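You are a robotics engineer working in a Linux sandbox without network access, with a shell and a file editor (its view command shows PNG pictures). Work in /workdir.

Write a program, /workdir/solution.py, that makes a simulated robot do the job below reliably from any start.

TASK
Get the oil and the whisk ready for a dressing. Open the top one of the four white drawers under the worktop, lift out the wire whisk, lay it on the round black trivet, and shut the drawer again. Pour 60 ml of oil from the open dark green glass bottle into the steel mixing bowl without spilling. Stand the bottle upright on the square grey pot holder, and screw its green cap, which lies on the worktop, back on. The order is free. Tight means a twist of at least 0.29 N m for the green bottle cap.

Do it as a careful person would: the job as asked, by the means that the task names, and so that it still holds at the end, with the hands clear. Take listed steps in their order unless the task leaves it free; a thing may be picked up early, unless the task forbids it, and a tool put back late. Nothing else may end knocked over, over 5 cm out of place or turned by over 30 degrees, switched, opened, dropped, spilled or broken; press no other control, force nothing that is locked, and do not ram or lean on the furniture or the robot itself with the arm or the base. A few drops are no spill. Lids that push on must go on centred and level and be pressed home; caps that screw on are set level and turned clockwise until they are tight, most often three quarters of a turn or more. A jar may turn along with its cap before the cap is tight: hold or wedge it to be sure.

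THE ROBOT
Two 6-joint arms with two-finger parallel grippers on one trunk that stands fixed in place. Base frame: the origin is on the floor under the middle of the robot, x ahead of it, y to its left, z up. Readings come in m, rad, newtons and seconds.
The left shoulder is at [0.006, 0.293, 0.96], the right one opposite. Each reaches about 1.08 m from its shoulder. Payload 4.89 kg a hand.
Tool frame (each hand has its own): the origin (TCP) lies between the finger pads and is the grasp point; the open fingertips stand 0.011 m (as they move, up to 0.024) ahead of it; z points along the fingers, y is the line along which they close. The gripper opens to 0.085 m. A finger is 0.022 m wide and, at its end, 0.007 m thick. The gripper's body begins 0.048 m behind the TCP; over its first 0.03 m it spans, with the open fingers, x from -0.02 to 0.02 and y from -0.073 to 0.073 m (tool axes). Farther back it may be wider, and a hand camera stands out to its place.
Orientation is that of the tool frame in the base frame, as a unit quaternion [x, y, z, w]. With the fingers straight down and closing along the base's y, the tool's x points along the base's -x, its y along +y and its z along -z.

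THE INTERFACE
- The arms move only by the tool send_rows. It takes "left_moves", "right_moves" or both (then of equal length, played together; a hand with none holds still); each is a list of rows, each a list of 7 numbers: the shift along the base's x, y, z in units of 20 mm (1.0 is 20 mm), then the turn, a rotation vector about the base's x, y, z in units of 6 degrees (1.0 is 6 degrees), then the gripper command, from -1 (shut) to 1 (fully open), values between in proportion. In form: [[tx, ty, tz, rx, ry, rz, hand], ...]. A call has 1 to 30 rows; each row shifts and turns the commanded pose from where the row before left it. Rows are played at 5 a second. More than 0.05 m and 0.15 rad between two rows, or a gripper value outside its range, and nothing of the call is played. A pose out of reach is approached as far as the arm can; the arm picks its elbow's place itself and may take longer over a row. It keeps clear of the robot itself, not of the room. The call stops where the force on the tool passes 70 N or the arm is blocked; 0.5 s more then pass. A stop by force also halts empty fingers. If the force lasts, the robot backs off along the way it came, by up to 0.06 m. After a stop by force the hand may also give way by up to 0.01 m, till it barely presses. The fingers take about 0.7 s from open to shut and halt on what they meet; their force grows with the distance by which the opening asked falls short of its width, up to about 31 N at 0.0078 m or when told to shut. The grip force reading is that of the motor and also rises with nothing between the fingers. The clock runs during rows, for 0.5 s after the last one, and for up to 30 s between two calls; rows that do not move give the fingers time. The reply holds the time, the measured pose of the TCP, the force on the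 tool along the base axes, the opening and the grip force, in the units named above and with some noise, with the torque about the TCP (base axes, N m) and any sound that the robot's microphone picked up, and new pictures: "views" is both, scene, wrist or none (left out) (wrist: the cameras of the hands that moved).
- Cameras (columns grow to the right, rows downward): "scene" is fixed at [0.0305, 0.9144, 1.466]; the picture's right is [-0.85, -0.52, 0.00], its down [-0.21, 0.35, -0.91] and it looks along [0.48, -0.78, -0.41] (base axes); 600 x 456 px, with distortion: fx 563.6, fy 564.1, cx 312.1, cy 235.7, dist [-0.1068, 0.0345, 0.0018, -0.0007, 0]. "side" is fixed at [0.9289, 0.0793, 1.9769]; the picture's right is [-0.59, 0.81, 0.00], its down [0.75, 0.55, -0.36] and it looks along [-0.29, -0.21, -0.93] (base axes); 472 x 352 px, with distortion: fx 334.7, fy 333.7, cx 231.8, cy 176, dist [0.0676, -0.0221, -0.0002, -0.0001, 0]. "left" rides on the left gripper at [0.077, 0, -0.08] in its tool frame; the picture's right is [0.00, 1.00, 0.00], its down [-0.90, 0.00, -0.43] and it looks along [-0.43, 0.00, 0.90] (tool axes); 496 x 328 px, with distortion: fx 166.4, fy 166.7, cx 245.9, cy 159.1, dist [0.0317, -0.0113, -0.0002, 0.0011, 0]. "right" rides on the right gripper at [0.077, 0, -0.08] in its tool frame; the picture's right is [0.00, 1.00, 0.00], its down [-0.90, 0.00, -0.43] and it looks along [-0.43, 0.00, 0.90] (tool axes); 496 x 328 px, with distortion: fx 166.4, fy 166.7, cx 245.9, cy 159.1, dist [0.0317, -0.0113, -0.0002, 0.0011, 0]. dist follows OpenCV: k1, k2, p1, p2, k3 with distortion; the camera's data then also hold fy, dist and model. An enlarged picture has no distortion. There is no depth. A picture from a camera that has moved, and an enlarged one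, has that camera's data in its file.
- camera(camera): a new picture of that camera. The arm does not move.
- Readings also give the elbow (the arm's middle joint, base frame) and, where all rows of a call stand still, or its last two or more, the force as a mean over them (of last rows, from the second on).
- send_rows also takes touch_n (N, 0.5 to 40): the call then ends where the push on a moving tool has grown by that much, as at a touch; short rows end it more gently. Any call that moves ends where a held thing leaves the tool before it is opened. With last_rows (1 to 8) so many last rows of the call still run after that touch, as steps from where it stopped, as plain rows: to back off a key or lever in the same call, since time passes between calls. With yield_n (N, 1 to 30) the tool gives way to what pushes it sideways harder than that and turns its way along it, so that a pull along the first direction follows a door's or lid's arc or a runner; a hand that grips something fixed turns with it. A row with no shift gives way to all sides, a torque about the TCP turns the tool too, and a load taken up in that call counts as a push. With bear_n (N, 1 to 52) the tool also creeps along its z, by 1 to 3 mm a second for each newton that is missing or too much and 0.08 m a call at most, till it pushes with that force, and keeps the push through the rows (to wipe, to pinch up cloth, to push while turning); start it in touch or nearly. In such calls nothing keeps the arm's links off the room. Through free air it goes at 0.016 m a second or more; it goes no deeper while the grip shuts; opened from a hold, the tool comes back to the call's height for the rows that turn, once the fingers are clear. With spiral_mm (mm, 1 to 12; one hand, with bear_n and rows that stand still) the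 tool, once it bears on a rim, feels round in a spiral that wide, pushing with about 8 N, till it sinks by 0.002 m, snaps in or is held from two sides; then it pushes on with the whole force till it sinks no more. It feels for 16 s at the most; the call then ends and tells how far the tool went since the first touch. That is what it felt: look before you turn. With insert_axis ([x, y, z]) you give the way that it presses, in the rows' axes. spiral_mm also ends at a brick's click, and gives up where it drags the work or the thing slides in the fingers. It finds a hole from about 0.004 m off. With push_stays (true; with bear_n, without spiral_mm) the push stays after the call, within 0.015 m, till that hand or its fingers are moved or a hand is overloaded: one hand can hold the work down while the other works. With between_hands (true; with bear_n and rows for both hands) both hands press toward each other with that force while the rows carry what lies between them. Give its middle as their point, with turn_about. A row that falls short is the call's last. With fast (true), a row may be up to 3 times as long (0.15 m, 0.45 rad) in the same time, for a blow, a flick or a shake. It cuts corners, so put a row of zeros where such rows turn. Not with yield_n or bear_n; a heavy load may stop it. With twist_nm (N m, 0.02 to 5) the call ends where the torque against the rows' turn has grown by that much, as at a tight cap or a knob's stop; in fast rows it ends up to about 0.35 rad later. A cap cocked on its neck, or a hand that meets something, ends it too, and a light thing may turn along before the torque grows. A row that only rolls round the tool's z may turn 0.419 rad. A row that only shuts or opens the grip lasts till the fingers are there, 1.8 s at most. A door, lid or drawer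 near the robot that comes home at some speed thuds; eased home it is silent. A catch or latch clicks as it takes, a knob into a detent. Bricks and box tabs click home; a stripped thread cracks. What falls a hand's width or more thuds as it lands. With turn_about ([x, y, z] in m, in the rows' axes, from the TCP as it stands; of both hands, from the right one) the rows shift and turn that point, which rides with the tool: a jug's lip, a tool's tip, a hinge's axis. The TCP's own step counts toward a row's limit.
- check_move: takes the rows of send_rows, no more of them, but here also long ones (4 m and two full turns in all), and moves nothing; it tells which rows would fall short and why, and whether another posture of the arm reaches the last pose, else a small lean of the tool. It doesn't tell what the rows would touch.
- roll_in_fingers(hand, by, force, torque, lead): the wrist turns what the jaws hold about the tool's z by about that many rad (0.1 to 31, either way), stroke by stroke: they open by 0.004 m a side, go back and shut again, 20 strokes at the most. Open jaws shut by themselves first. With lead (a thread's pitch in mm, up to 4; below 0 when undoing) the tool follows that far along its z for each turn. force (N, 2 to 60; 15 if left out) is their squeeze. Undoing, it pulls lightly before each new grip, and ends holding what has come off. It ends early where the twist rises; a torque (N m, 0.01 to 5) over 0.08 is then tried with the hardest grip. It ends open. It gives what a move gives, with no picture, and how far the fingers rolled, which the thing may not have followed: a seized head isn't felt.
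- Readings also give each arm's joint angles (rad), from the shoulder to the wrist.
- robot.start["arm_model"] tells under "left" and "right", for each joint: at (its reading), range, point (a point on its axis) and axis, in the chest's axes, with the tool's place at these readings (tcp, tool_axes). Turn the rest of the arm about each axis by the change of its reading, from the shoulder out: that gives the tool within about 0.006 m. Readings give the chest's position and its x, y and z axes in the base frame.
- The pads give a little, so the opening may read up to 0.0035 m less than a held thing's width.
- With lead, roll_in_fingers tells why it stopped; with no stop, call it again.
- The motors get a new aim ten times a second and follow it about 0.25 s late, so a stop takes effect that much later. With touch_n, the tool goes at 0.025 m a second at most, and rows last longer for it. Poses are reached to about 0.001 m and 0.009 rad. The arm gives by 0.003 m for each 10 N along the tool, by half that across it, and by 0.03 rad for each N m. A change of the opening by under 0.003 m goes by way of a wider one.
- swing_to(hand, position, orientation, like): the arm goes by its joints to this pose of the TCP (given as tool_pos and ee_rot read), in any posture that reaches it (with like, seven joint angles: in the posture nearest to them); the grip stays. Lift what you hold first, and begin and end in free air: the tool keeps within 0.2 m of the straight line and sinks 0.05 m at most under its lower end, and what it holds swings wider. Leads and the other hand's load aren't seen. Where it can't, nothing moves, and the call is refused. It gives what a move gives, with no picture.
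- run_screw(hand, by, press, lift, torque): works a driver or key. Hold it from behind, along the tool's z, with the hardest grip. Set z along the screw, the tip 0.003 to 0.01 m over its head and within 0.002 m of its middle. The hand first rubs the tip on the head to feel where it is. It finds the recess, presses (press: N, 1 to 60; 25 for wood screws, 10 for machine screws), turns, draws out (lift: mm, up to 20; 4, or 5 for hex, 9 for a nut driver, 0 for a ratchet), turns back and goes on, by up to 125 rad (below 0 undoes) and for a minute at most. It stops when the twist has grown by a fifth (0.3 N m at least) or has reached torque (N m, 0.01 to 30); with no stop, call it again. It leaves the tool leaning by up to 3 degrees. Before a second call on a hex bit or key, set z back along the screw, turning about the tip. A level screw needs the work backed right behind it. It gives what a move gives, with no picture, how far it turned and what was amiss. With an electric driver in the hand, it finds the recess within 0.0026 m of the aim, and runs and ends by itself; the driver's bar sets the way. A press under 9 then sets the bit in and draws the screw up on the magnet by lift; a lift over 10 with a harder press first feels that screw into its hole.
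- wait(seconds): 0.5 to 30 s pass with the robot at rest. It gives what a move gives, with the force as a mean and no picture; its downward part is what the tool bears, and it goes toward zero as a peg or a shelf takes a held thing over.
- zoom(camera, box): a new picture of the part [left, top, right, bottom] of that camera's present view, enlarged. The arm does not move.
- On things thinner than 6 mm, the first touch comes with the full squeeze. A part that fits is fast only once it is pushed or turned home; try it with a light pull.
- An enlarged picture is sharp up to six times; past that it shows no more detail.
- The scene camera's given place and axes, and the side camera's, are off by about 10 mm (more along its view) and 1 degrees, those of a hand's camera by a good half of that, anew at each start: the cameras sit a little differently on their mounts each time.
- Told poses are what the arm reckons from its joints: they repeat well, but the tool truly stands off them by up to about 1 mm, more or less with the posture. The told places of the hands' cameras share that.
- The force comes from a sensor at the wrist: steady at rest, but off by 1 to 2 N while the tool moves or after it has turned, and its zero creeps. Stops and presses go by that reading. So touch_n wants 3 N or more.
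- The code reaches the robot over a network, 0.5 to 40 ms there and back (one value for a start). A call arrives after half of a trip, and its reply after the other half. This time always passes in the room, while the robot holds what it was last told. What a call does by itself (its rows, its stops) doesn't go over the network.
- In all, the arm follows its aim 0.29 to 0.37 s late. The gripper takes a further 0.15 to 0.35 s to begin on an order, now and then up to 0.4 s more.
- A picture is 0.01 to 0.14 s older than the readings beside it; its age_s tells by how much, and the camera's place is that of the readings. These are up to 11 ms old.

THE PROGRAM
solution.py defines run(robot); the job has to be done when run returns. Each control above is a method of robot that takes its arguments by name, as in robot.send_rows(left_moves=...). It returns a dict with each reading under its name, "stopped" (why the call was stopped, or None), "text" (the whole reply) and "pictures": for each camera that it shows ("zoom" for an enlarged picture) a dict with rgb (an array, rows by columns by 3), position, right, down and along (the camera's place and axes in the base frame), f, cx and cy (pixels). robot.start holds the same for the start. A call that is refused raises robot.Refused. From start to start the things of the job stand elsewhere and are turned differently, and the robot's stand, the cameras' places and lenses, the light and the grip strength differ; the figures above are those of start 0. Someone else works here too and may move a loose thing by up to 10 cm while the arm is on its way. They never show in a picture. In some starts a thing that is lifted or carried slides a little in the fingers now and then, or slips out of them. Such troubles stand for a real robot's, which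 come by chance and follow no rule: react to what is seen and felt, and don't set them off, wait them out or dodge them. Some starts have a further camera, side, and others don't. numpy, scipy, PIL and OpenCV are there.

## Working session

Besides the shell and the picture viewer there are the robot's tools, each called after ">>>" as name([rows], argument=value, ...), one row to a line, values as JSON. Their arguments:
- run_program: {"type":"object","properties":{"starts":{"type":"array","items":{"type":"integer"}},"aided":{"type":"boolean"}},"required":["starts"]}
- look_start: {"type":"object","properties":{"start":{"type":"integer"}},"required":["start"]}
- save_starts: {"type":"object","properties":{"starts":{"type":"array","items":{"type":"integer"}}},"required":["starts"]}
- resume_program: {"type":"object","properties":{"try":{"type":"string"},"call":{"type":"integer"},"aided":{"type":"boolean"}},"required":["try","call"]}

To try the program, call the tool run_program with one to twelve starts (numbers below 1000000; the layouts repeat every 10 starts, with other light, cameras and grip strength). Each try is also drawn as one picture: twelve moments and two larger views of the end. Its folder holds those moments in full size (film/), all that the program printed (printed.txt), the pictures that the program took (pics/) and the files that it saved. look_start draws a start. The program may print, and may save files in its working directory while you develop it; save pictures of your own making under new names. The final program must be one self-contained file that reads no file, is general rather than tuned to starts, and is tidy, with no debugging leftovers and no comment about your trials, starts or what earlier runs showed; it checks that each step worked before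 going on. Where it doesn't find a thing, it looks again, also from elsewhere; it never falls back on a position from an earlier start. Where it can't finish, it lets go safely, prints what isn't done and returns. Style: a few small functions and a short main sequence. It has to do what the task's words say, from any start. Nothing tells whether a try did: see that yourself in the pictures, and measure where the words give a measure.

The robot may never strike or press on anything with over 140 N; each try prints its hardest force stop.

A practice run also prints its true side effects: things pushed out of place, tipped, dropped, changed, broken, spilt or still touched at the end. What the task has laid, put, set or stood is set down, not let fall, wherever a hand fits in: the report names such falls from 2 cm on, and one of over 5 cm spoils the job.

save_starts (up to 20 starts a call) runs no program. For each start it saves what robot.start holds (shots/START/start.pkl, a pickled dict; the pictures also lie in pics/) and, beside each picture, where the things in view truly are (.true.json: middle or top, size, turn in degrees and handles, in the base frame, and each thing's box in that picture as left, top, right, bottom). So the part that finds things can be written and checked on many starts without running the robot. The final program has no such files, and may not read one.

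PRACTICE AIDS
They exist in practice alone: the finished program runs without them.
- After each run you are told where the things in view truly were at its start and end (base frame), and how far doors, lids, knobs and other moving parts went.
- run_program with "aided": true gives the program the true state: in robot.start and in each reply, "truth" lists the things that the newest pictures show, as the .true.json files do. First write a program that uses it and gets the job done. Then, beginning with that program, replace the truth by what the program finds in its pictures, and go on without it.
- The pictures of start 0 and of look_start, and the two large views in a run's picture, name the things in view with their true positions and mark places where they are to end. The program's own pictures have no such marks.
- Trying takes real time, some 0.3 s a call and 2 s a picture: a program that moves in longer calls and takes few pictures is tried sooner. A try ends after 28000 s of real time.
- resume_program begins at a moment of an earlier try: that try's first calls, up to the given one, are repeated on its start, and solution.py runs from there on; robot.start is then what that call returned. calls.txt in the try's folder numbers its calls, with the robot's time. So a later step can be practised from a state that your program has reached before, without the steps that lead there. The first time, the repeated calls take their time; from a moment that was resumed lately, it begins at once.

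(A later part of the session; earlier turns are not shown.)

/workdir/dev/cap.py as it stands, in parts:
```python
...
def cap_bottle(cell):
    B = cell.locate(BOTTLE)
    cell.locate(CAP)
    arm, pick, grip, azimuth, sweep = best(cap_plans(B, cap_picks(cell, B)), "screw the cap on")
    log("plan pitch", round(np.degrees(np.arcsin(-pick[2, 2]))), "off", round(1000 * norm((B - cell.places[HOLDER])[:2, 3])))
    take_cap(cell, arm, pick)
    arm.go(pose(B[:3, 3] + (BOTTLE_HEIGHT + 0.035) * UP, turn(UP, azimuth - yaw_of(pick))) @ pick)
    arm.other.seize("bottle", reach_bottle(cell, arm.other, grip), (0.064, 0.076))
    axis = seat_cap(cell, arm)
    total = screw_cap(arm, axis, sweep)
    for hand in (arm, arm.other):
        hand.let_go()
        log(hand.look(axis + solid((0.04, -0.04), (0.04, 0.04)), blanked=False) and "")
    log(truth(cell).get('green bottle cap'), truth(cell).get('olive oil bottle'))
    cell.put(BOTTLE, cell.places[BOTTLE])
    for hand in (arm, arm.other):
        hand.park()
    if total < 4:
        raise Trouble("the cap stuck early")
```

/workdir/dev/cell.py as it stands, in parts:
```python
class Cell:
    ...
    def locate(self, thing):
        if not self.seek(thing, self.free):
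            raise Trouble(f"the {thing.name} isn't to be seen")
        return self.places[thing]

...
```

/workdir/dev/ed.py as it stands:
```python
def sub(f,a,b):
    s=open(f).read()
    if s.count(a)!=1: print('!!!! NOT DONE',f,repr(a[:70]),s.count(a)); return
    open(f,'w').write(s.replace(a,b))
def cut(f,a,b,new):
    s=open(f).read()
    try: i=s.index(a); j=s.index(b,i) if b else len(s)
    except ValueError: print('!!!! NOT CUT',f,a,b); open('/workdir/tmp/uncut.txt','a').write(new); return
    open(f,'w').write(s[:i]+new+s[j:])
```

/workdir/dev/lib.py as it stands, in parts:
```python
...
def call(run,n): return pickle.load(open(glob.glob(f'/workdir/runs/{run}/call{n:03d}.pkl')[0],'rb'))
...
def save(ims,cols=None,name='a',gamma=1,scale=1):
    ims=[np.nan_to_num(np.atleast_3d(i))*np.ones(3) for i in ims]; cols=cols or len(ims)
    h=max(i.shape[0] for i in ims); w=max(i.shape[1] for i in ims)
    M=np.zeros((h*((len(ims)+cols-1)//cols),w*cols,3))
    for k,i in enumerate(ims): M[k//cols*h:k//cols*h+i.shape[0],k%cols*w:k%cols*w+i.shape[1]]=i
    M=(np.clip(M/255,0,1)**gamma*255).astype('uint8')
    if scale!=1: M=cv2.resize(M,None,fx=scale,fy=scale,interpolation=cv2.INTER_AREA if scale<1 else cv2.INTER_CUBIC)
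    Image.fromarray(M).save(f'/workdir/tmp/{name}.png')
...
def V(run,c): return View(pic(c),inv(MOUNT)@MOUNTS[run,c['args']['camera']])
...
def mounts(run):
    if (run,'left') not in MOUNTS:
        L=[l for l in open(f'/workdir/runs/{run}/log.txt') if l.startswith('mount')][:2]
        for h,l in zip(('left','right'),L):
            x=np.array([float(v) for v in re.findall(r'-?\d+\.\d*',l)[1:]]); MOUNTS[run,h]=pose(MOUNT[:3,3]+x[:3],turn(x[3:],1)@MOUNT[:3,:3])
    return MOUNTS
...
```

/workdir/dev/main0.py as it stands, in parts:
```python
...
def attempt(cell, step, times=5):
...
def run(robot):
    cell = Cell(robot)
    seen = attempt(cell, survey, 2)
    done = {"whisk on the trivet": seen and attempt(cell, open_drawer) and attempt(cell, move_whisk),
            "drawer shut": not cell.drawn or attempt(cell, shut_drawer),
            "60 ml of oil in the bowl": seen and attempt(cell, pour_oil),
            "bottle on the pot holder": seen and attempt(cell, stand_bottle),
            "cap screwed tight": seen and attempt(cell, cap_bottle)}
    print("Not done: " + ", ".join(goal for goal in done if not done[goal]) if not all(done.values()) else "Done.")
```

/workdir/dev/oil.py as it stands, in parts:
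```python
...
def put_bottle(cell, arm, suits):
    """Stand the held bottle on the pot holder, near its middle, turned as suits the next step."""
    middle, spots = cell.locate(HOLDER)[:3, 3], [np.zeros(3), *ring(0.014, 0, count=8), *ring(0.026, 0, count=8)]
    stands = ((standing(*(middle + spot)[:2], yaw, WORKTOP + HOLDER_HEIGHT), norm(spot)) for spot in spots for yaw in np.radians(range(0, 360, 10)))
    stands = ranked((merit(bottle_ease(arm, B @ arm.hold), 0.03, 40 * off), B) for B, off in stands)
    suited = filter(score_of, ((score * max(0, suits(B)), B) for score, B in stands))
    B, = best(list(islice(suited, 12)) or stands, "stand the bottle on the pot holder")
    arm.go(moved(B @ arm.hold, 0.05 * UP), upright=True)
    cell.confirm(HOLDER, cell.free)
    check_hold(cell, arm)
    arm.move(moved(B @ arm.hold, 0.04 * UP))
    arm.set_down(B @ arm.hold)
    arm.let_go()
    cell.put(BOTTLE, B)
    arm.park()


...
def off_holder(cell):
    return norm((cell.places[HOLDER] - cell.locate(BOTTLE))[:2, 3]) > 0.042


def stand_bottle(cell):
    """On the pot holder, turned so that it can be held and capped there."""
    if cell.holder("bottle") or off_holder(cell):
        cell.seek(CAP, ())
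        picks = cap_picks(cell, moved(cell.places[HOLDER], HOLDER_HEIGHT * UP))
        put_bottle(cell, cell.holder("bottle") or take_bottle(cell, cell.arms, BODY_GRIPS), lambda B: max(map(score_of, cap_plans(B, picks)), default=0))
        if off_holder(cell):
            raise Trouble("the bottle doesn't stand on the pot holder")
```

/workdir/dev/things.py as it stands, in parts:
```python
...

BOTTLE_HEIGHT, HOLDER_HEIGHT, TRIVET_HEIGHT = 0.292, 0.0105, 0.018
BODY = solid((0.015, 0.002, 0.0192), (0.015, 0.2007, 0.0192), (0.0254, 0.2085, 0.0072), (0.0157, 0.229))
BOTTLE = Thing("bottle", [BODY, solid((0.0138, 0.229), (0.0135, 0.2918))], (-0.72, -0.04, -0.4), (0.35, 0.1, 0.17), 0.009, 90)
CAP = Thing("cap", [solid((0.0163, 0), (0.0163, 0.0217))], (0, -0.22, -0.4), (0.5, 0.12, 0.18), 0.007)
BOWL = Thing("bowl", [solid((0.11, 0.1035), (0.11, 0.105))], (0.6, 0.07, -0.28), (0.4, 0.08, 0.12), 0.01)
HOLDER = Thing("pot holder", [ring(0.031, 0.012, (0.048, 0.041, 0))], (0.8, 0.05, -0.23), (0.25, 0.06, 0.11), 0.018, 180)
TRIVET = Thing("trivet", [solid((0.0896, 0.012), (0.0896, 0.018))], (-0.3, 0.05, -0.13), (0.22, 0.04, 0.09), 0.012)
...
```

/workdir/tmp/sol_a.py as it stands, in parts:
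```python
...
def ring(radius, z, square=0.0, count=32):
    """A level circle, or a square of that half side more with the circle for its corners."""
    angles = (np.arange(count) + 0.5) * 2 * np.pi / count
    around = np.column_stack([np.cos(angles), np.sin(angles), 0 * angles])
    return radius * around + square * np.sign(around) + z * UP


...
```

View /workdir/tmp/a.png

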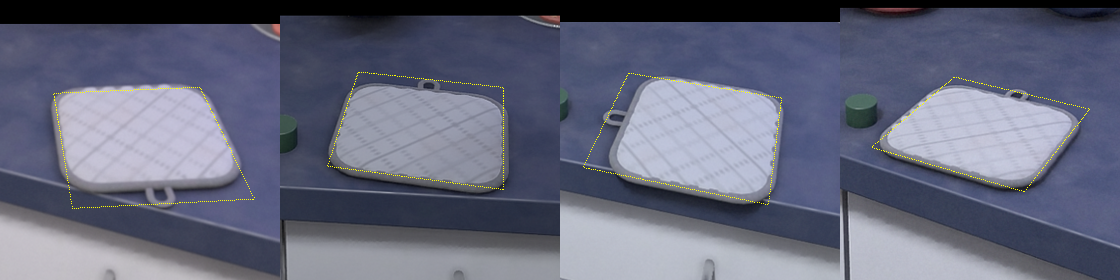

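```bash
cd /workdir/dev; python3 - <<'EOF'
from ed import *
sub('things.py','ring(0.031, 0.012, (0.048, 0.041, 0))','ring(0.031, 0.016, (0.0475, 0.0405, 0))')
sub('things.py','= 0.292, 0.0105','= 0.293, 0.0105')
sub('oil.py','*ring(0.014, 0, count=8), *ring(0.026, 0, count=8)','*ring(0.012, 0, count=8), *ring(0.024, 0, count=8)')
sub('cap.py','''    B = cell.locate(BOTTLE)
    cell.locate(CAP)
''','''    stand_bottle(cell)
    cell.locate(CAP)
    B = cell.places[BOTTLE]
''')
cut('main0.py','            "bottle on the pot holder"','    print("Not done','''            "cap screwed tight": seen and attempt(cell, cap_bottle),
            "bottle on the pot holder": seen and attempt(cell, stand_bottle)}
''')
sub('oil.py','''    return norm((cell.places[HOLDER] - cell.locate(BOTTLE))[:2, 3]) > 0.042''','''    return norm((cell.places[HOLDER] - cell.locate(BOTTLE))[:2, 3]) > 0.038''')
EOF
./mk; ./mocks 0 3; (./mocks 2000 2099 > ../tmp/mocks2000.txt 2>&1 &)
```

```text
Done.|0 sim 245 cpu 7|
Done.|1 sim 254 cpu 7|
Done.|3 sim 257 cpu 9|
Done.|2 sim 287 cpu 15|
```

>>> run_program(starts=[80,81,82,83,84,85,86,87,88,89,71,92])

```text
start 80: the program ran to its end; ended at 350 s after 256 calls; force stops 0; side effects: none; picture: runs/016_start80/film.png
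truly, at the start (base frame, m): top worktop drawer middle [0.828, -0.329, 0.746], slid to 0.0 (shut 0.0, open 0.475); trivet middle [0.66, -0.381, 0.879], turned -46.0 degrees; olive oil bottle middle [0.932, 0.04, 1.016], turned 148.0 degrees; steel mixing bowl middle [1.065, -0.307, 0.922], turned -49.0 degrees; pot holder middle [0.814, -0.15, 0.876], turned -142.0 degrees
truly, at the end (base frame, m): top worktop drawer middle [0.828, -0.329, 0.746], slid to -0.0 (shut 0.0, open 0.475); whisk middle [0.646, -0.381, 0.913], turned 179.0 degrees; trivet middle [0.66, -0.381, 0.879], turned -46.0 degrees; olive oil bottle middle [0.801, -0.129, 1.026], turned 90.0 degrees; steel mixing bowl middle [1.065, -0.307, 0.922], turned -49.0 degrees; pot holder middle [0.814, -0.151, 0.876], turned -142.0 degrees
truly, parts that move: top worktop drawer slides from 0 (shut) to 475 (open) mm: 0 at the start, 0 to 417.2 on the way, -0 at the end; second worktop drawer slides from 0 (shut) to 475 (open) mm: 0 at the start, 0 to 0 on the way, 0 at the end; third worktop drawer slides from 0 (shut) to 475 (open) mm: 0 at the start, 0 to 0 on the way, 0 at the end; oven temperature dial turns from 0 (shut) to 280 (open) degrees: 0 at the start, 0 to 0 on the way, 0 at the end; oven timer dial turns from 0 (shut) to 300 (open) degrees: 0 at the start, 0 to 0 on the way, 0 at the end
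Done.

start 81: the program ran to its end; ended at 329 s after 260 calls; force stops 0; side effects: none; picture: runs/016_start81/film.png
truly, at the start (base frame, m): top worktop drawer middle [0.965, 0.192, 0.746], slid to 0.0 (shut 0.0, open 0.475); trivet middle [0.96, 0.024, 0.879], turned 140.0 degrees; olive oil bottle middle [0.679, 0.435, 1.016], turned 96.0 degrees; steel mixing bowl middle [0.901, 0.386, 0.922], turned 136.0 degrees; pot holder middle [0.777, 0.151, 0.876], turned -44.0 degrees
truly, at the end (base frame, m): top worktop drawer middle [0.965, 0.192, 0.746], slid to -0.0 (shut 0.0, open 0.475); whisk middle [0.975, 0.021, 0.913], turned -11.0 degrees; trivet middle [0.96, 0.024, 0.879], turned 140.0 degrees; olive oil bottle middle [0.761, 0.132, 1.026], turned 99.0 degrees; steel mixing bowl middle [0.901, 0.386, 0.922], turned 136.0 degrees; pot holder middle [0.778, 0.151, 0.876], turned -44.0 degrees; green bottle cap middle [0.758, 0.132, 1.165], turned 44.0 degrees
truly, parts that move: top worktop drawer slides from 0 (shut) to 475 (open) mm: 0 at the start, 0 to 458 on the way, -0 at the end; second worktop drawer slides from 0 (shut) to 475 (open) mm: 0 at the start, 0 to 0 on the way, 0 at the end; oven temperature dial turns from 0 (shut) to 280 (open) degrees: 0 at the start, 0 to 0 on the way, 0 at the end; third worktop drawer slides from 0 (shut) to 475 (open) mm: 0 at the start, 0 to 0 on the way, 0 at the end; oven timer dial turns from 0 (shut) to 300 (open) degrees: 0 at the start, 0 to 0 on the way, 0 at the end
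Done.

start 82: the program ran to its end; ended at 432 s after 288 calls; force stops 0; side effects: none; picture: runs/016_start82/film.png
truly, at the start (base frame, m): top worktop drawer middle [0.918, -0.247, 0.746], slid to 0.0 (shut 0.0, open 0.475); trivet middle [0.799, -0.339, 0.879], turned 3.0 degrees; olive oil bottle middle [0.881, 0.206, 1.016], turned 70.0 degrees; steel mixing bowl middle [1.02, -0.05, 0.922], turned -90.0 degrees; pot holder middle [0.8, -0.13, 0.876], turned -90.0 degrees
truly, at the end (base frame, m): top worktop drawer middle [0.918, -0.247, 0.746], slid to -0.0 (shut 0.0, open 0.475); whisk middle [0.805, -0.331, 0.913], turned 49.0 degrees; trivet middle [0.799, -0.339, 0.879], turned 3.0 degrees; olive oil bottle middle [0.777, -0.139, 1.026], turned -8.0 degrees; steel mixing bowl middle [1.02, -0.05, 0.922], turned -90.0 degrees; pot holder middle [0.801, -0.132, 0.876], turned -90.0 degrees; green bottle cap middle [0.774, -0.137, 1.165], turned 68.0 degrees
truly, parts that move: top worktop drawer slides from 0 (shut) to 475 (open) mm: 0 at the start, 0 to 464.4 on the way, -0 at the end; second worktop drawer slides from 0 (shut) to 475 (open) mm: 0 at the start, 0 to 0 on the way, 0 at the end; oven temperature dial turns from 0 (shut) to 280 (open) degrees: 0 at the start, 0 to 0 on the way, 0 at the end; third worktop drawer slides from 0 (shut) to 475 (open) mm: 0 at the start, 0 to 0 on the way, 0 at the end; oven timer dial turns from 0 (shut) to 300 (open) degrees: 0 at the start, 0 to 0 on the way, 0 at the end; kitchen scale tare button slides from 0 (shut) to 2 (open) mm: -0 at the start, -0 to -0 on the way, -0 at the end
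move_whisk: the whisk slipped out of the right hand
Done.

start 83: the program ran to its end; ended at 342 s after 251 calls; force stops 0; side effects: none; picture: runs/016_start83/film.png
truly, at the start (base frame, m): top worktop drawer middle [0.93, 0.157, 0.746], slid to 0.0 (shut 0.0, open 0.475); trivet middle [0.927, -0.041, 0.879], turned 50.0 degrees; olive oil bottle middle [0.478, 0.333, 1.016], turned -53.0 degrees; steel mixing bowl middle [0.969, 0.401, 0.922], turned -46.0 degrees; pot holder middle [0.734, 0.12, 0.876], turned 45.0 degrees
truly, at the end (base frame, m): top worktop drawer middle [0.93, 0.157, 0.746], slid to 0.0 (shut 0.0, open 0.475); whisk middle [0.95, -0.043, 0.913], turned 0.0 degrees; trivet middle [0.927, -0.041, 0.879], turned 50.0 degrees; olive oil bottle middle [0.736, 0.097, 1.026], turned -91.0 degrees; steel mixing bowl middle [0.969, 0.401, 0.922], turned -46.0 degrees; pot holder middle [0.735, 0.121, 0.876], turned 45.0 degrees; green bottle cap middle [0.736, 0.095, 1.164], turned 77.0 degrees
truly, parts that move: top worktop drawer slides from 0 (shut) to 475 (open) mm: 0 at the start, 0 to 460.5 on the way, 0 at the end; second worktop drawer slides from 0 (shut) to 475 (open) mm: 0 at the start, 0 to 0 on the way, 0 at the end; oven temperature dial turns from 0 (shut) to 280 (open) degrees: 0 at the start, 0 to 0 on the way, 0 at the end; third worktop drawer slides from 0 (shut) to 475 (open) mm: 0 at the start, 0 to 0 on the way, 0 at the end; oven timer dial turns from 0 (shut) to 300 (open) degrees: 0 at the start, 0 to 0 on the way, 0 at the end; kitchen scale tare button slides from 0 (shut) to 2 (open) mm: -0 at the start, -0 to -0 on the way, -0 at the end; dial turns from 0 (shut) to 355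 (open) degrees: 0 at the start, 0 to 0 on the way, 0 at the end
Done.

start 84: the program ran to its end; ended at 391 s after 284 calls; force stops 0; side effects: none; picture: runs/016_start84/film.png
truly, at the start (base frame, m): top worktop drawer middle [0.895, 0.262, 0.746], slid to 0.0 (shut 0.0, open 0.475); trivet middle [0.874, 0.078, 0.879], turned -46.0 degrees; olive oil bottle middle [0.503, 0.556, 1.016], turned 28.0 degrees; steel mixing bowl middle [0.87, 0.52, 0.922], turned 45.0 degrees; pot holder middle [0.728, 0.261, 0.876], turned -45.0 degrees
truly, at the end (base frame, m): top worktop drawer middle [0.895, 0.262, 0.746], slid to 0.0 (shut 0.0, open 0.475); whisk middle [0.89, 0.069, 0.909], turned -7.0 degrees; trivet middle [0.874, 0.078, 0.879], turned -46.0 degrees; olive oil bottle middle [0.715, 0.244, 1.026], turned 0.0 degrees; steel mixing bowl middle [0.87, 0.52, 0.922], turned 45.0 degrees; pot holder middle [0.73, 0.262, 0.876], turned -45.0 degrees; green bottle cap middle [0.712, 0.244, 1.165], turned 44.0 degrees
truly, parts that move: top worktop drawer slides from 0 (shut) to 475 (open) mm: 0 at the start, 0 to 458.7 on the way, 0 at the end; second worktop drawer slides from 0 (shut) to 475 (open) mm: 0 at the start, 0 to 0 on the way, 0 at the end; oven temperature dial turns from 0 (shut) to 280 (open) degrees: 0 at the start, 0 to 0 on the way, 0 at the end; oven timer dial turns from 0 (shut) to 300 (open) degrees: 0 at the start, 0 to 0 on the way, 0 at the end; third worktop drawer slides from 0 (shut) to 475 (open) mm: 0 at the start, 0 to 0 on the way, 0 at the end; kitchen scale tare button slides from 0 (shut) to 2 (open) mm: -0 at the start, -0 to -0 on the way, -0 at the end
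move_whisk: the whisk slipped out of the left hand
Done.

start 85: the program ran to its end; ended at 381 s after 227 calls; force stops 0; side effects: olive oil is still touched; picture: runs/016_start85/film.png
truly, at the start (base frame, m): top worktop drawer middle [0.895, 0.192, 0.746], slid to 0.0 (shut 0.0, open 0.475); trivet middle [0.928, -0.02, 0.879], turned -50.0 degrees; olive oil bottle middle [0.488, 0.374, 1.016], turned 16.0 degrees; steel mixing bowl middle [0.876, 0.413, 0.922], turned -25.0 degrees; pot holder middle [0.741, 0.129, 0.876], turned 159.0 degrees
truly, at the end (base frame, m): top worktop drawer middle [0.895, 0.192, 0.746], slid to 0.0 (shut 0.0, open 0.475); whisk middle [0.952, -0.012, 0.913], turned 19.0 degrees; trivet middle [0.928, -0.02, 0.879], turned -50.0 degrees; olive oil bottle middle [0.488, 0.378, 1.025], turned 17.0 degrees; steel mixing bowl middle [0.876, 0.413, 0.922], turned -25.0 degrees; pot holder middle [0.741, 0.129, 0.876], turned 159.0 degrees; green bottle cap middle [0.594, 0.255, 0.881], turned -45.0 degrees; oven glove middle [0.669, 0.656, 0.884], turned -54.0 degrees
truly, parts that move: top worktop drawer slides from 0 (shut) to 475 (open) mm: 0 at the start, 0 to 458.7 on the way, 0 at the end; second worktop drawer slides from 0 (shut) to 475 (open) mm: 0 at the start, 0 to 0 on the way, 0 at the end; oven temperature dial turns from 0 (shut) to 280 (open) degrees: 0 at the start, 0 to 0 on the way, 0 at the end; third worktop drawer slides from 0 (shut) to 475 (open) mm: 0 at the start, 0 to 0 on the way, 0 at the end; oven timer dial turns from 0 (shut) to 300 (open) degrees: 0 at the start, 0 to 0 on the way, 0 at the end; kitchen scale tare button slides from 0 (shut) to 2 (open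) mm: -0 at the start, -0 to -0 on the way, -0 at the end; dial turns from 0 (shut) to 355 (open) degrees: 0 at the start, 0 to 0 on the way, 0 at the end
pour_oil: the bottle has slid far in the fingers
pour_oil: nothing bears the bottle
pour_oil: nothing bears the bottle
pour_oil: nothing bears the bottle
pour_oil: nothing bears the bottle
cap_bottle: nothing bears the bottle
cap_bottle: nothing bears the bottle
cap_bottle: nothing bears the bottle
cap_bottle: nothing bears the bottle
cap_bottle: nothing bears the bottle
stand_bottle: nothing bears the bottle
stand_bottle: nothing bears the bottle
stand_bottle: nothing bears the bottle
stand_bottle: nothing bears the bottle
stand_bottle: nothing bears the bottle
Not done: 60 ml of oil in the bowl, cap screwed tight, bottle on the pot holder

start 86: the program ran to its end; ended at 353 s after 264 calls; force stops 0; side effects: none; picture: runs/016_start86/film.png
truly, at the start (base frame, m): top worktop drawer middle [0.93, 0.157, 0.746], slid to 0.0 (shut 0.0, open 0.475); trivet middle [0.972, -0.064, 0.879], turned -49.0 degrees; olive oil bottle middle [0.491, 0.42, 1.016], turned 1.0 degrees; steel mixing bowl middle [0.974, 0.442, 0.922], turned -126.0 degrees; pot holder middle [0.789, 0.093, 0.876], turned 125.0 degrees
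truly, at the end (base frame, m): top worktop drawer middle [0.93, 0.157, 0.746], slid to 0.0 (shut 0.0, open 0.475); whisk middle [0.991, -0.054, 0.913], turned 29.0 degrees; trivet middle [0.972, -0.064, 0.879], turned -49.0 degrees; olive oil bottle middle [0.79, 0.088, 1.026], turned -24.0 degrees; steel mixing bowl middle [0.974, 0.442, 0.922], turned -126.0 degrees; pot holder middle [0.787, 0.095, 0.876], turned 125.0 degrees
truly, parts that move: top worktop drawer slides from 0 (shut) to 475 (open) mm: 0 at the start, 0 to 461.6 on the way, 0 at the end; second worktop drawer slides from 0 (shut) to 475 (open) mm: 0 at the start, 0 to 0 on the way, 0 at the end; oven temperature dial turns from 0 (shut) to 280 (open) degrees: 0 at the start, 0 to 0 on the way, 0 at the end; third worktop drawer slides from 0 (shut) to 475 (open) mm: 0 at the start, 0 to 0 on the way, 0 at the end; oven timer dial turns from 0 (shut) to 300 (open) degrees: 0 at the start, 0 to 0 on the way, 0 at the end; kitchen scale tare button slides from 0 (shut) to 2 (open) mm: -0 at the start, -0 to -0 on the way, -0 at the end
Done.

start 87: the program ran to its end; ended at 321 s after 255 calls; force stops 0; side effects: none; picture: runs/016_start87/film.png
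truly, at the start (base frame, m): top worktop drawer middle [0.965, 0.262, 0.746], slid to 0.0 (shut 0.0, open 0.475); trivet middle [0.989, 0.03, 0.879], turned -130.0 degrees; olive oil bottle middle [0.725, 0.399, 1.016], turned 171.0 degrees; steel mixing bowl middle [0.898, 0.474, 0.922], turned -45.0 degrees; pot holder middle [0.842, 0.194, 0.876], turned -23.0 degrees
truly, at the end (base frame, m): top worktop drawer middle [0.965, 0.262, 0.746], slid to 0.0 (shut 0.0, open 0.475); whisk middle [0.971, 0.025, 0.913], turned -171.0 degrees; trivet middle [0.989, 0.03, 0.879], turned -130.0 degrees; olive oil bottle middle [0.829, 0.174, 1.026], turned 179.0 degrees; steel mixing bowl middle [0.898, 0.474, 0.922], turned -45.0 degrees; pot holder middle [0.843, 0.195, 0.876], turned -23.0 degrees
truly, parts that move: top worktop drawer slides from 0 (shut) to 475 (open) mm: 0 at the start, 0 to 457.7 on the way, 0 at the end; second worktop drawer slides from 0 (shut) to 475 (open) mm: 0 at the start, 0 to 0 on the way, 0 at the end; oven temperature dial turns from 0 (shut) to 280 (open) degrees: 0 at the start, 0 to 0 on the way, 0 at the end; third worktop drawer slides from 0 (shut) to 475 (open) mm: 0 at the start, 0 to 0 on the way, 0 at the end; oven timer dial turns from 0 (shut) to 300 (open) degrees: 0 at the start, 0 to 0 on the way, 0 at the end
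Done.

start 88: the program ran to its end; ended at 383 s after 286 calls; force stops 0; side effects: none; picture: runs/016_start88/film.png
truly, at the start (base frame, m): top worktop drawer middle [0.758, -0.258, 0.746], slid to 0.0 (shut 0.0, open 0.475); trivet middle [0.579, -0.231, 0.879], turned 162.0 degrees; olive oil bottle middle [0.957, 0.04, 1.016], turned 70.0 degrees; steel mixing bowl middle [0.969, -0.24, 0.922], turned 122.0 degrees; pot holder middle [0.756, -0.092, 0.876], turned -135.0 degrees
truly, at the end (base frame, m): top worktop drawer middle [0.758, -0.258, 0.746], slid to 0.0 (shut 0.0, open 0.475); whisk middle [0.579, -0.244, 0.913], turned -99.0 degrees; trivet middle [0.579, -0.231, 0.879], turned 162.0 degrees; olive oil bottle middle [0.746, -0.073, 1.026], turned 80.0 degrees; steel mixing bowl middle [0.969, -0.24, 0.922], turned 122.0 degrees; pot holder middle [0.756, -0.092, 0.876], turned -135.0 degrees; green bottle cap middle [0.746, -0.07, 1.165], turned 41.0 degrees
truly, parts that move: top worktop drawer slides from 0 (shut) to 475 (open) mm: 0 at the start, 0 to 336.9 on the way, 0 at the end; second worktop drawer slides from 0 (shut) to 475 (open) mm: 0 at the start, 0 to 0 on the way, 0 at the end; oven temperature dial turns from 0 (shut) to 280 (open) degrees: 0 at the start, 0 to 0 on the way, 0 at the end; third worktop drawer slides from 0 (shut) to 475 (open) mm: 0 at the start, 0 to 0 on the way, 0 at the end; oven timer dial turns from 0 (shut) to 300 (open) degrees: 0 at the start, 0 to 0 on the way, 0 at the end; kitchen scale tare button slides from 0 (shut) to 2 (open) mm: -0 at the start, -0 to -0 on the way, -0 at the end
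Done.

start 89: the program ran to its end; ended at 401 s after 286 calls; force stops 0; side effects: none; picture: runs/016_start89/film.png
truly, at the start (base frame, m): top worktop drawer middle [0.824, 0.404, 0.746], slid to 0.0 (shut 0.0, open 0.475); trivet middle [0.853, 0.168, 0.879], turned 60.0 degrees; olive oil bottle middle [0.478, 0.695, 1.016], turned -110.0 degrees; steel mixing bowl middle [0.868, 0.702, 0.922], turned -141.0 degrees; pot holder middle [0.641, 0.409, 0.876], turned -43.0 degrees
truly, at the end (base frame, m): top worktop drawer middle [0.824, 0.404, 0.746], slid to -0.0 (shut 0.0, open 0.475); whisk middle [0.848, 0.179, 0.913], turned 109.0 degrees; trivet middle [0.853, 0.168, 0.879], turned 60.0 degrees; olive oil bottle middle [0.621, 0.384, 1.026], turned -178.0 degrees; steel mixing bowl middle [0.868, 0.702, 0.922], turned -141.0 degrees; pot holder middle [0.641, 0.41, 0.876], turned -43.0 degrees; green bottle cap middle [0.618, 0.382, 1.165], turned 50.0 degrees
truly, parts that move: top worktop drawer slides from 0 (shut) to 475 (open) mm: 0 at the start, 0 to 430 on the way, -0 at the end; second worktop drawer slides from 0 (shut) to 475 (open) mm: 0 at the start, 0 to 0 on the way, 0 at the end; oven temperature dial turns from 0 (shut) to 280 (open) degrees: 0 at the start, 0 to 0 on the way, 0 at the end; third worktop drawer slides from 0 (shut) to 475 (open) mm: 0 at the start, 0 to 0 on the way, 0 at the end; oven timer dial turns from 0 (shut) to 300 (open) degrees: 0 at the start, 0 to 0 on the way, 0 at the end; kitchen scale tare button slides from 0 (shut) to 2 (open) mm: -0 at the start, -0 to -0 on the way, -0 at the end; dial turns from 0 (shut) to 355 (open) degrees: 0 at the start, 0 to 0 on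 the way, 0 at the end
pour_oil: the bowl shows about 69 ml
pour_oil: the bowl shows about 69 ml
pour_oil: the bowl shows about 69 ml
pour_oil: the bowl shows about 69 ml
pour_oil: the bowl shows about 69 ml
Not done: 60 ml of oil in the bowl

start 71: the program ran to its end; ended at 359 s after 273 calls; force stops 0; side effects: none; picture: runs/016_start71/film.png
truly, at the start (base frame, m): top worktop drawer middle [0.965, 0.192, 0.746], slid to 0.0 (shut 0.0, open 0.475); trivet middle [0.96, 0.024, 0.879], turned 140.0 degrees; olive oil bottle middle [0.679, 0.435, 1.016], turned 96.0 degrees; steel mixing bowl middle [0.901, 0.386, 0.922], turned 136.0 degrees; pot holder middle [0.777, 0.151, 0.876], turned -44.0 degrees
truly, at the end (base frame, m): top worktop drawer middle [0.965, 0.192, 0.746], slid to 0.0 (shut 0.0, open 0.475); whisk middle [0.972, 0.018, 0.913], turned -21.0 degrees; trivet middle [0.96, 0.024, 0.879], turned 140.0 degrees; olive oil bottle middle [0.763, 0.135, 1.026], turned 98.0 degrees; steel mixing bowl middle [0.901, 0.386, 0.922], turned 136.0 degrees; pot holder middle [0.778, 0.151, 0.876], turned -44.0 degrees; green bottle cap middle [0.76, 0.135, 1.165], turned 9.0 degrees
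truly, parts that move: top worktop drawer slides from 0 (shut) to 475 (open) mm: 0 at the start, 0 to 457.9 on the way, 0 at the end; second worktop drawer slides from 0 (shut) to 475 (open) mm: 0 at the start, 0 to 0 on the way, 0 at the end; oven temperature dial turns from 0 (shut) to 280 (open) degrees: 0 at the start, 0 to 0 on the way, 0 at the end; third worktop drawer slides from 0 (shut) to 475 (open) mm: 0 at the start, 0 to 0 on the way, 0 at the end; oven timer dial turns from 0 (shut) to 300 (open) degrees: 0 at the start, 0 to 0 on the way, 0 at the end; kitchen scale tare button slides from 0 (shut) to 2 (open) mm: -0 at the start, -0 to -0 on the way, -0 at the end
move_whisk: the whisk slipped out of the left hand
Done.

start 92: the program ran to its end; ended at 381 s after 275 calls; force stops 0; side effects: none; picture: runs/016_start92/film.png
truly, at the start (base frame, m): top worktop drawer middle [0.918, -0.247, 0.746], slid to 0.0 (shut 0.0, open 0.475); trivet middle [0.799, -0.339, 0.879], turned 3.0 degrees; olive oil bottle middle [0.881, 0.206, 1.016], turned 70.0 degrees; steel mixing bowl middle [1.02, -0.05, 0.922], turned -90.0 degrees; pot holder middle [0.8, -0.13, 0.876], turned -90.0 degrees
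truly, at the end (base frame, m): top worktop drawer middle [0.918, -0.247, 0.746], slid to -0.0 (shut 0.0, open 0.475); whisk middle [0.804, -0.329, 0.913], turned 49.0 degrees; trivet middle [0.799, -0.339, 0.879], turned 3.0 degrees; olive oil bottle middle [0.778, -0.134, 1.026], turned 89.0 degrees; steel mixing bowl middle [1.02, -0.05, 0.922], turned -90.0 degrees; pot holder middle [0.801, -0.131, 0.876], turned -90.0 degrees; green bottle cap middle [0.776, -0.132, 1.165], turned 75.0 degrees
truly, parts that move: top worktop drawer slides from 0 (shut) to 475 (open) mm: 0 at the start, 0 to 464.6 on the way, -0 at the end; second worktop drawer slides from 0 (shut) to 475 (open) mm: 0 at the start, 0 to 0 on the way, 0 at the end; oven temperature dial turns from 0 (shut) to 280 (open) degrees: 0 at the start, 0 to 0 on the way, 0 at the end; third worktop drawer slides from 0 (shut) to 475 (open) mm: 0 at the start, 0 to 0 on the way, 0 at the end; oven timer dial turns from 0 (shut) to 300 (open) degrees: 0 at the start, 0 to 0 on the way, 0 at the end; kitchen scale tare button slides from 0 (shut) to 2 (open) mm: -0 at the start, -0 to -0 on the way, -0 at the end
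Done.
```

```bash
cd /workdir/dev; L=../runs/016_start85/log.txt; grep -E "^mount" $L; awk '/===== pour_oil/{n++} n>=1&&n<=2' $L | cut -c1-150; echo; ./pl 016_start89;  ./pl $(cd ../runs; ls -d 016*) | awk '{print $1,$NF}' | tr '\n' ';'; grep -h -B1 "TROUBLE.*slipped" ../runs/016*/log.txt | cut -c1-140; grep -h "^hold" ../runs/01[56]*/log.txt | sed 's/[][]/ /g' | awk '{printf "%.0f(%s) ",$4*1000,$5}'
```

```text
mount 1.0 (array([ 0.0042,  0.0016, -0.0023]), array([ 0.0012,  0.0065, -0.0009]))
mount 1.0 (array([-0.0045,  0.0007,  0.0008]), array([ 0.0014, -0.0052, -0.0006]))
===== pour_oil
#77 zoom left [203 114 330 198]
#78 zoom right [188 108 270 163]
bowl 2 0.74 0.85 [ 0.8782  0.4133 -0.1551] 0.62
#79 zoom left [150   0 415 174]
#80 zoom right [229  80 362 168]
bottle 2 0.65 0.88 [0.4882 0.3742 0.2914] 0.43
#81 zoom left [150   0 415 174]
#82 zoom right [229  80 362 168]
bottle 2 0.65 0.9 [0.4882 0.3743 0.2893] 0.43
plan take the bottle 0.027 ['left']
#83 116.7 send l 16 [0.4434, 0.5272, 0.9948] [4.6, 5.9, 1.4] [-0.28, 0.35, -0.78] 0.0852 
#84 camera left []
#85 zoom right [229  79 362 168]
bottle 2 0.5 0.9 [0.4884 0.3759 0.3053] 0.48
#86 118.5 send l 3 [0.4637, 0.4567, 0.9948] [5.0, 7.1, 1.9] [-0.31, 0.42, -0.87] 0.0852 
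#87 camera left []
#88 zoom right [229  80 362 168]
bottle 2 0.55 0.87 [0.4884 0.3758 0.2807] 0.48
#89 123.2 send l 17 [0.4858, 0.3837, 0.9948] [0.5, -0.3, -0.7] [-0.08, 0.01, -0.04] 0.0852 
#90 125.0 send l 1 [0.4858, 0.3836, 0.9948] [0.6, -0.4, -0.3] [0.01, 0.04, -0.01] 0.0695 
#91 126.7 send l 5 [0.4864, 0.3846, 1.045] [-0.2, -1.0, -8.3] [0.09, 0.01, 0.05] 0.0695 
#92 zoom right [227  91 357 177]
hold [ 0.0021  0.0076 -0.003 ] 0.74 0.916932365011593 None
#93 127.9 send l 2 [0.4856, 0.3848, 1.0484] [0.6, -0.8, -8.7] [0.03, 0.04, -0.06] 0.0695 
#94 zoom right [187 108 270 162]
bowl 1 0.68 1.0 [ 0.8775  0.4148 -0.0963] 0.61
#95 133.7 send l 21 [0.8688, 0.5917, 1.1336] [-4.3, -0.2, -8.7] [0.08, -0.35, 0.17] 0.0695 
#96 zoom right [194 138 285 198]
hold [-0.0012 -0.0029 -0.0369] 0.67 0.9686946216186242 None
#97 138.9 send r 17 [0.7696, 0.1684, 1.222] [-2.9, -3.4, 4.1] [-0.05, -0.4, -0.09] 0.0852 
plan watch 0.53 51
#98 zoom right [110   0 412 199]
bowl 1 0.81 1.0 [ 0.8748  0.4121 -0.0712] 0.8
TROUBLE the bottle has slid far in the fingers
#99 142.9 send r 16 [0.4201, -0.3003, 1.3602] [-2.1, -2.4, 1.7] [0.01, -0.24, -0.09] 0.0852 
===== pour_oil
#100 zoom right [188 108 270 162]
bowl 1 0.68 0.97 [ 0.8764  0.4151 -0.1268] 0.61
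#101 zoom right [166  46 278 120]
pot holder 1 0.98 0.77 [0.741  0.1331 2.7698] 0.72
plan stand the bottle on the pot holder 0.0007 []
#102 152.5 send l 30 [0.749, 0.1495, 1.1017] [0.9, -2.0, -8.3] [0.16, 0.08, -0.11] 0.0695 
#103 153.4 send l 1 [0.7414, 0.1423, 1.0951] [1.4, -0.6, -7.6] [0.14, 0.12, -0.16] 0.0695 
#104 zoom right [166  46 278 120]
pot holder 1 0.97 0.88 [0.7411 0.1331 2.7704] 0.7
#105 zoom right [142  76 293 176]
hold [-0.004  -0.0057 -0.0156] 0.46 0.9145597754628405 None
#106 155.0 send l 2 [0.7411, 0.1417, 1.1011] [0.7, -0.8, -7.9] [0.14, 0.06, -0.08] 0.0695 
#107 159.6 send l 20 [0.7406, 0.142, 1.0508] [-0.2, -0.7, -8.0] [0.13, -0.01, 0.02] 0.0695 
TROUBLE nothing bears the bottle
#108 161.6 send r 2 [0.4197, -0.2999, 1.3598] [-2.9, -2.2, 1.5] [0.02, -0.33, -0.18] 0.0852 

016_start89 n100 c0.82 |0s 1.6mm 15 @89.8 |1s 3.1mm 30 @89.2 |2s 3.4mm 33 @88.6 |3s 3.3mm 32 @88.8 |4s 3.4mm 33 @89.1 |5s 3.5mm 34 @89.4 |6s 4.2mm 40 @89.7 |7s 4.4mm 42 @89.5 |8s 5.0mm 48 @89.7 |9s 5.2mm 50 @89.6 |10s 5.3mm 51 @89.8 |10s 5.4mm 52 @90.1 |11s 5.7mm 55 @90.4 |12s 6.5mm 62 @90.5 |17s 7.2mm 69 |17s 7.2mm 69 |17s 7.3mm 70
016_start71 58;016_start80 62;016_start81 60;016_start82 60;016_start83 60;016_start84 60;016_start85 016_start85;016_start86 62;016_start87 63;016_start88 57;016_start89 70;016_start92 61;#58 61.0 send l 15 [0.606, -0.1495, 0.8393] [0.6, -0.5, -0.9] [0.07, 0.05, 0.02] 0.0 stopped in row 9 (left hand): the held thing left the t
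TROUBLE the whisk slipped out of the left hand
--
#66 91.8 send r 30 [0.6059, -0.2771, 0.9566] [0.8, -0.2, -0.6] [0.05, 0.1, -0.02] 0.0 stopped in row 10 (right hand): the held thing left th
TROUBLE the whisk slipped out of the right hand
--
#62 80.7 send l 18 [0.5219, 0.0013, 0.9082] [-0.1, 0.1, -0.9] [-0.01, -0.02, 0.01] 0.0 stopped in row 17 (left hand): the held thing left th
TROUBLE the whisk slipped out of the left hand
-7(0.87) 5(0.71) -2(0.79) -1(0.56) 2(0.73) -5(0.59) -3(0.72) 2(0.88) -2(0.7) -1(0.7) -3(0.66) -7(0.78) -4(0.79) 2(0.51) -4(0.83) 2(0.72) -20(0.54) 3(0.82) -3(0.88) -2(0.76) -1(0.82) -5(0.59) -8(0.76) 4(0.63) -4(0.73) -2(0.87) -7(0.65) 2(0.79) 1(0.65) -4(0.61) -0(0.57) -6(0.97) 6(0.63) -3(0.79) -2(0.74) -0(0.84) -12(0.77) -3(0.67) 2(0.66) -5(0.66) -6(0.72) -7(0.51) 6(0.68) -3(0.71) -7(0.53) 8(0.68) -3(0.74) -37(0.67) -16(0.46) -22(0.34) 13(0.38) -12(0.35) 10(0.33) -9(0.38) 11(0.34) 8(0.37) 8(0.41) -2(0.48) -7(0.43) -6(0.44) -2(0.43) 9(0.43) -4(0.83) 5(0.6) -8(0.86) -0(0.76) 0(0.9) -3(0.81) -3(0.72) 1(0.79) -7(0.74) -2(0.87) -5(0.52) -2(0.88) 1(0.84) -4(0.72) 3(0.73) -6(0.67) 
```

```bash
cd /workdir/dev; L=../runs/016_start85/log.txt; awk '/===== pour_oil/{n++} /===== cap/{n=99} n>=3&&n<=5' $L | grep -v zoom | cut -c1-150; cat > t.py <<'EOF'
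from lib import *
run='016_start85'; mounts(run)
save([V(run,call(run,n)).rgb[::-1,::-1] for n in (92,96,105)],3,gamma=.7,scale=.9)
EOF
python3 t.py
```

```text
===== pour_oil
bowl 1 0.28 0.39 [ 0.8566  0.5455 -0.1194] 0.2
#111 165.6 send r 15 [0.7596, 0.1251, 1.2467] [-2.7, -3.4, 3.8] [-0.13, -0.35, -0.11] 0.0852 
bowl 1 0.7 0.96 [0.8753 0.4126 0.0168] 0.62
#113 169.3 send r 15 [0.4203, -0.3005, 1.3592] [-2.0, -2.5, 2.0] [-0.01, -0.22, -0.07] 0.0852 
pot holder 1 0.71 0.81 [0.7405 0.1329 2.7767] 0.62
plan stand the bottle on the pot holder 0.0007 []
#115 172.2 send l 4 [0.7406, 0.1423, 1.1102] [-0.1, 0.2, -7.8] [0.08, 0.01, -0.01] 0.0695 
pot holder 1 0.97 0.88 [0.7407 0.1332 2.7718] 0.7
hold [ 0.0047  0.0062 -0.0218] 0.34 0.9078189527181204 None
#118 173.8 send l 2 [0.7401, 0.1416, 1.1016] [0.6, 0.0, -8.3] [0.04, 0.04, -0.08] 0.0695 
#119 178.4 send l 20 [0.7408, 0.1421, 1.0484] [0.0, -0.3, -7.5] [0.15, 0.0, 0.0] 0.0695 
TROUBLE nothing bears the bottle
#120 179.5 send r 2 [0.4199, -0.3005, 1.3601] [-2.1, -2.2, 2.0] [-0.04, -0.26, -0.1] 0.0852 
===== pour_oil
bowl 1 0.28 0.47 [ 0.856   0.5464 -0.0597] 0.2
pot holder 1 0.7 0.82 [0.7404 0.1326 2.7767] 0.64
plan stand the bottle on the pot holder 0.0007 []
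#124 182.7 send l 4 [0.7401, 0.1409, 1.1101] [-0.4, 0.0, -8.9] [-0.03, -0.04, 0.04] 0.0695 
pot holder 1 0.97 0.87 [0.7406 0.1331 2.7706] 0.69
hold [0.0033 0.0035 0.0131] 0.38 0.9426264773217125 None
#127 184.3 send l 2 [0.7412, 0.1422, 1.1018] [-0.1, 0.2, -8.0] [0.06, -0.01, 0.0] 0.0695 
#128 188.9 send l 20 [0.7408, 0.1418, 1.0486] [0.0, -0.3, -8.2] [0.07, 0.01, 0.01] 0.0695 
TROUBLE nothing bears the bottle
#129 190.0 send r 2 [0.4202, -0.3004, 1.36] [-2.3, -3.0, 2.0] [0.04, -0.26, -0.09] 0.0852 
===== pour_oil
bowl 1 0.29 0.46 [ 0.8571  0.547  -0.0494] 0.2
pot holder 1 0.65 0.85 [0.7409 0.133  2.7772] 0.64
plan stand the bottle on the pot holder 0.0007 []
#133 193.1 send l 4 [0.7408, 0.1426, 1.1112] [0.5, -0.1, -8.8] [-0.01, 0.03, -0.05] 0.0695 
pot holder 1 0.97 0.9 [0.741  0.1333 2.7712] 0.7
hold [ 0.0053  0.0059 -0.012 ] 0.35 0.9186887066640121 None
#136 194.7 send l 2 [0.7408, 0.1419, 1.1007] [0.2, -0.2, -7.6] [0.14, 0.01, -0.02] 0.0695 
#137 199.4 send l 20 [0.7408, 0.1412, 1.0497] [-0.5, 0.4, -8.2] [0.0, -0.04, 0.08] 0.0695 
TROUBLE nothing bears the bottle
#138 200.4 send r 2 [0.4193, -0.2991, 1.3599] [-1.6, -2.6, 1.3] [0.07, -0.22, -0.02] 0.0852 
#139 204.5 send l 17 [0.4855, 0.3844, 1.1007] [-1.1, 0.3, -8.7] [-0.01, -0.08, 0.11] 0.0695 
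#140 205.6 send l 2 [0.4859, 0.385, 1.0999] [-1.5, 0.6, -8.7] [-0.04, -0.11, 0.15] 0.0695 
#141 210.8 send l 23 [0.4861, 0.3844, 1.0382] [0.1, -0.2, -6.8] [0.24, 0.08, 0.0] 0.0695 
```

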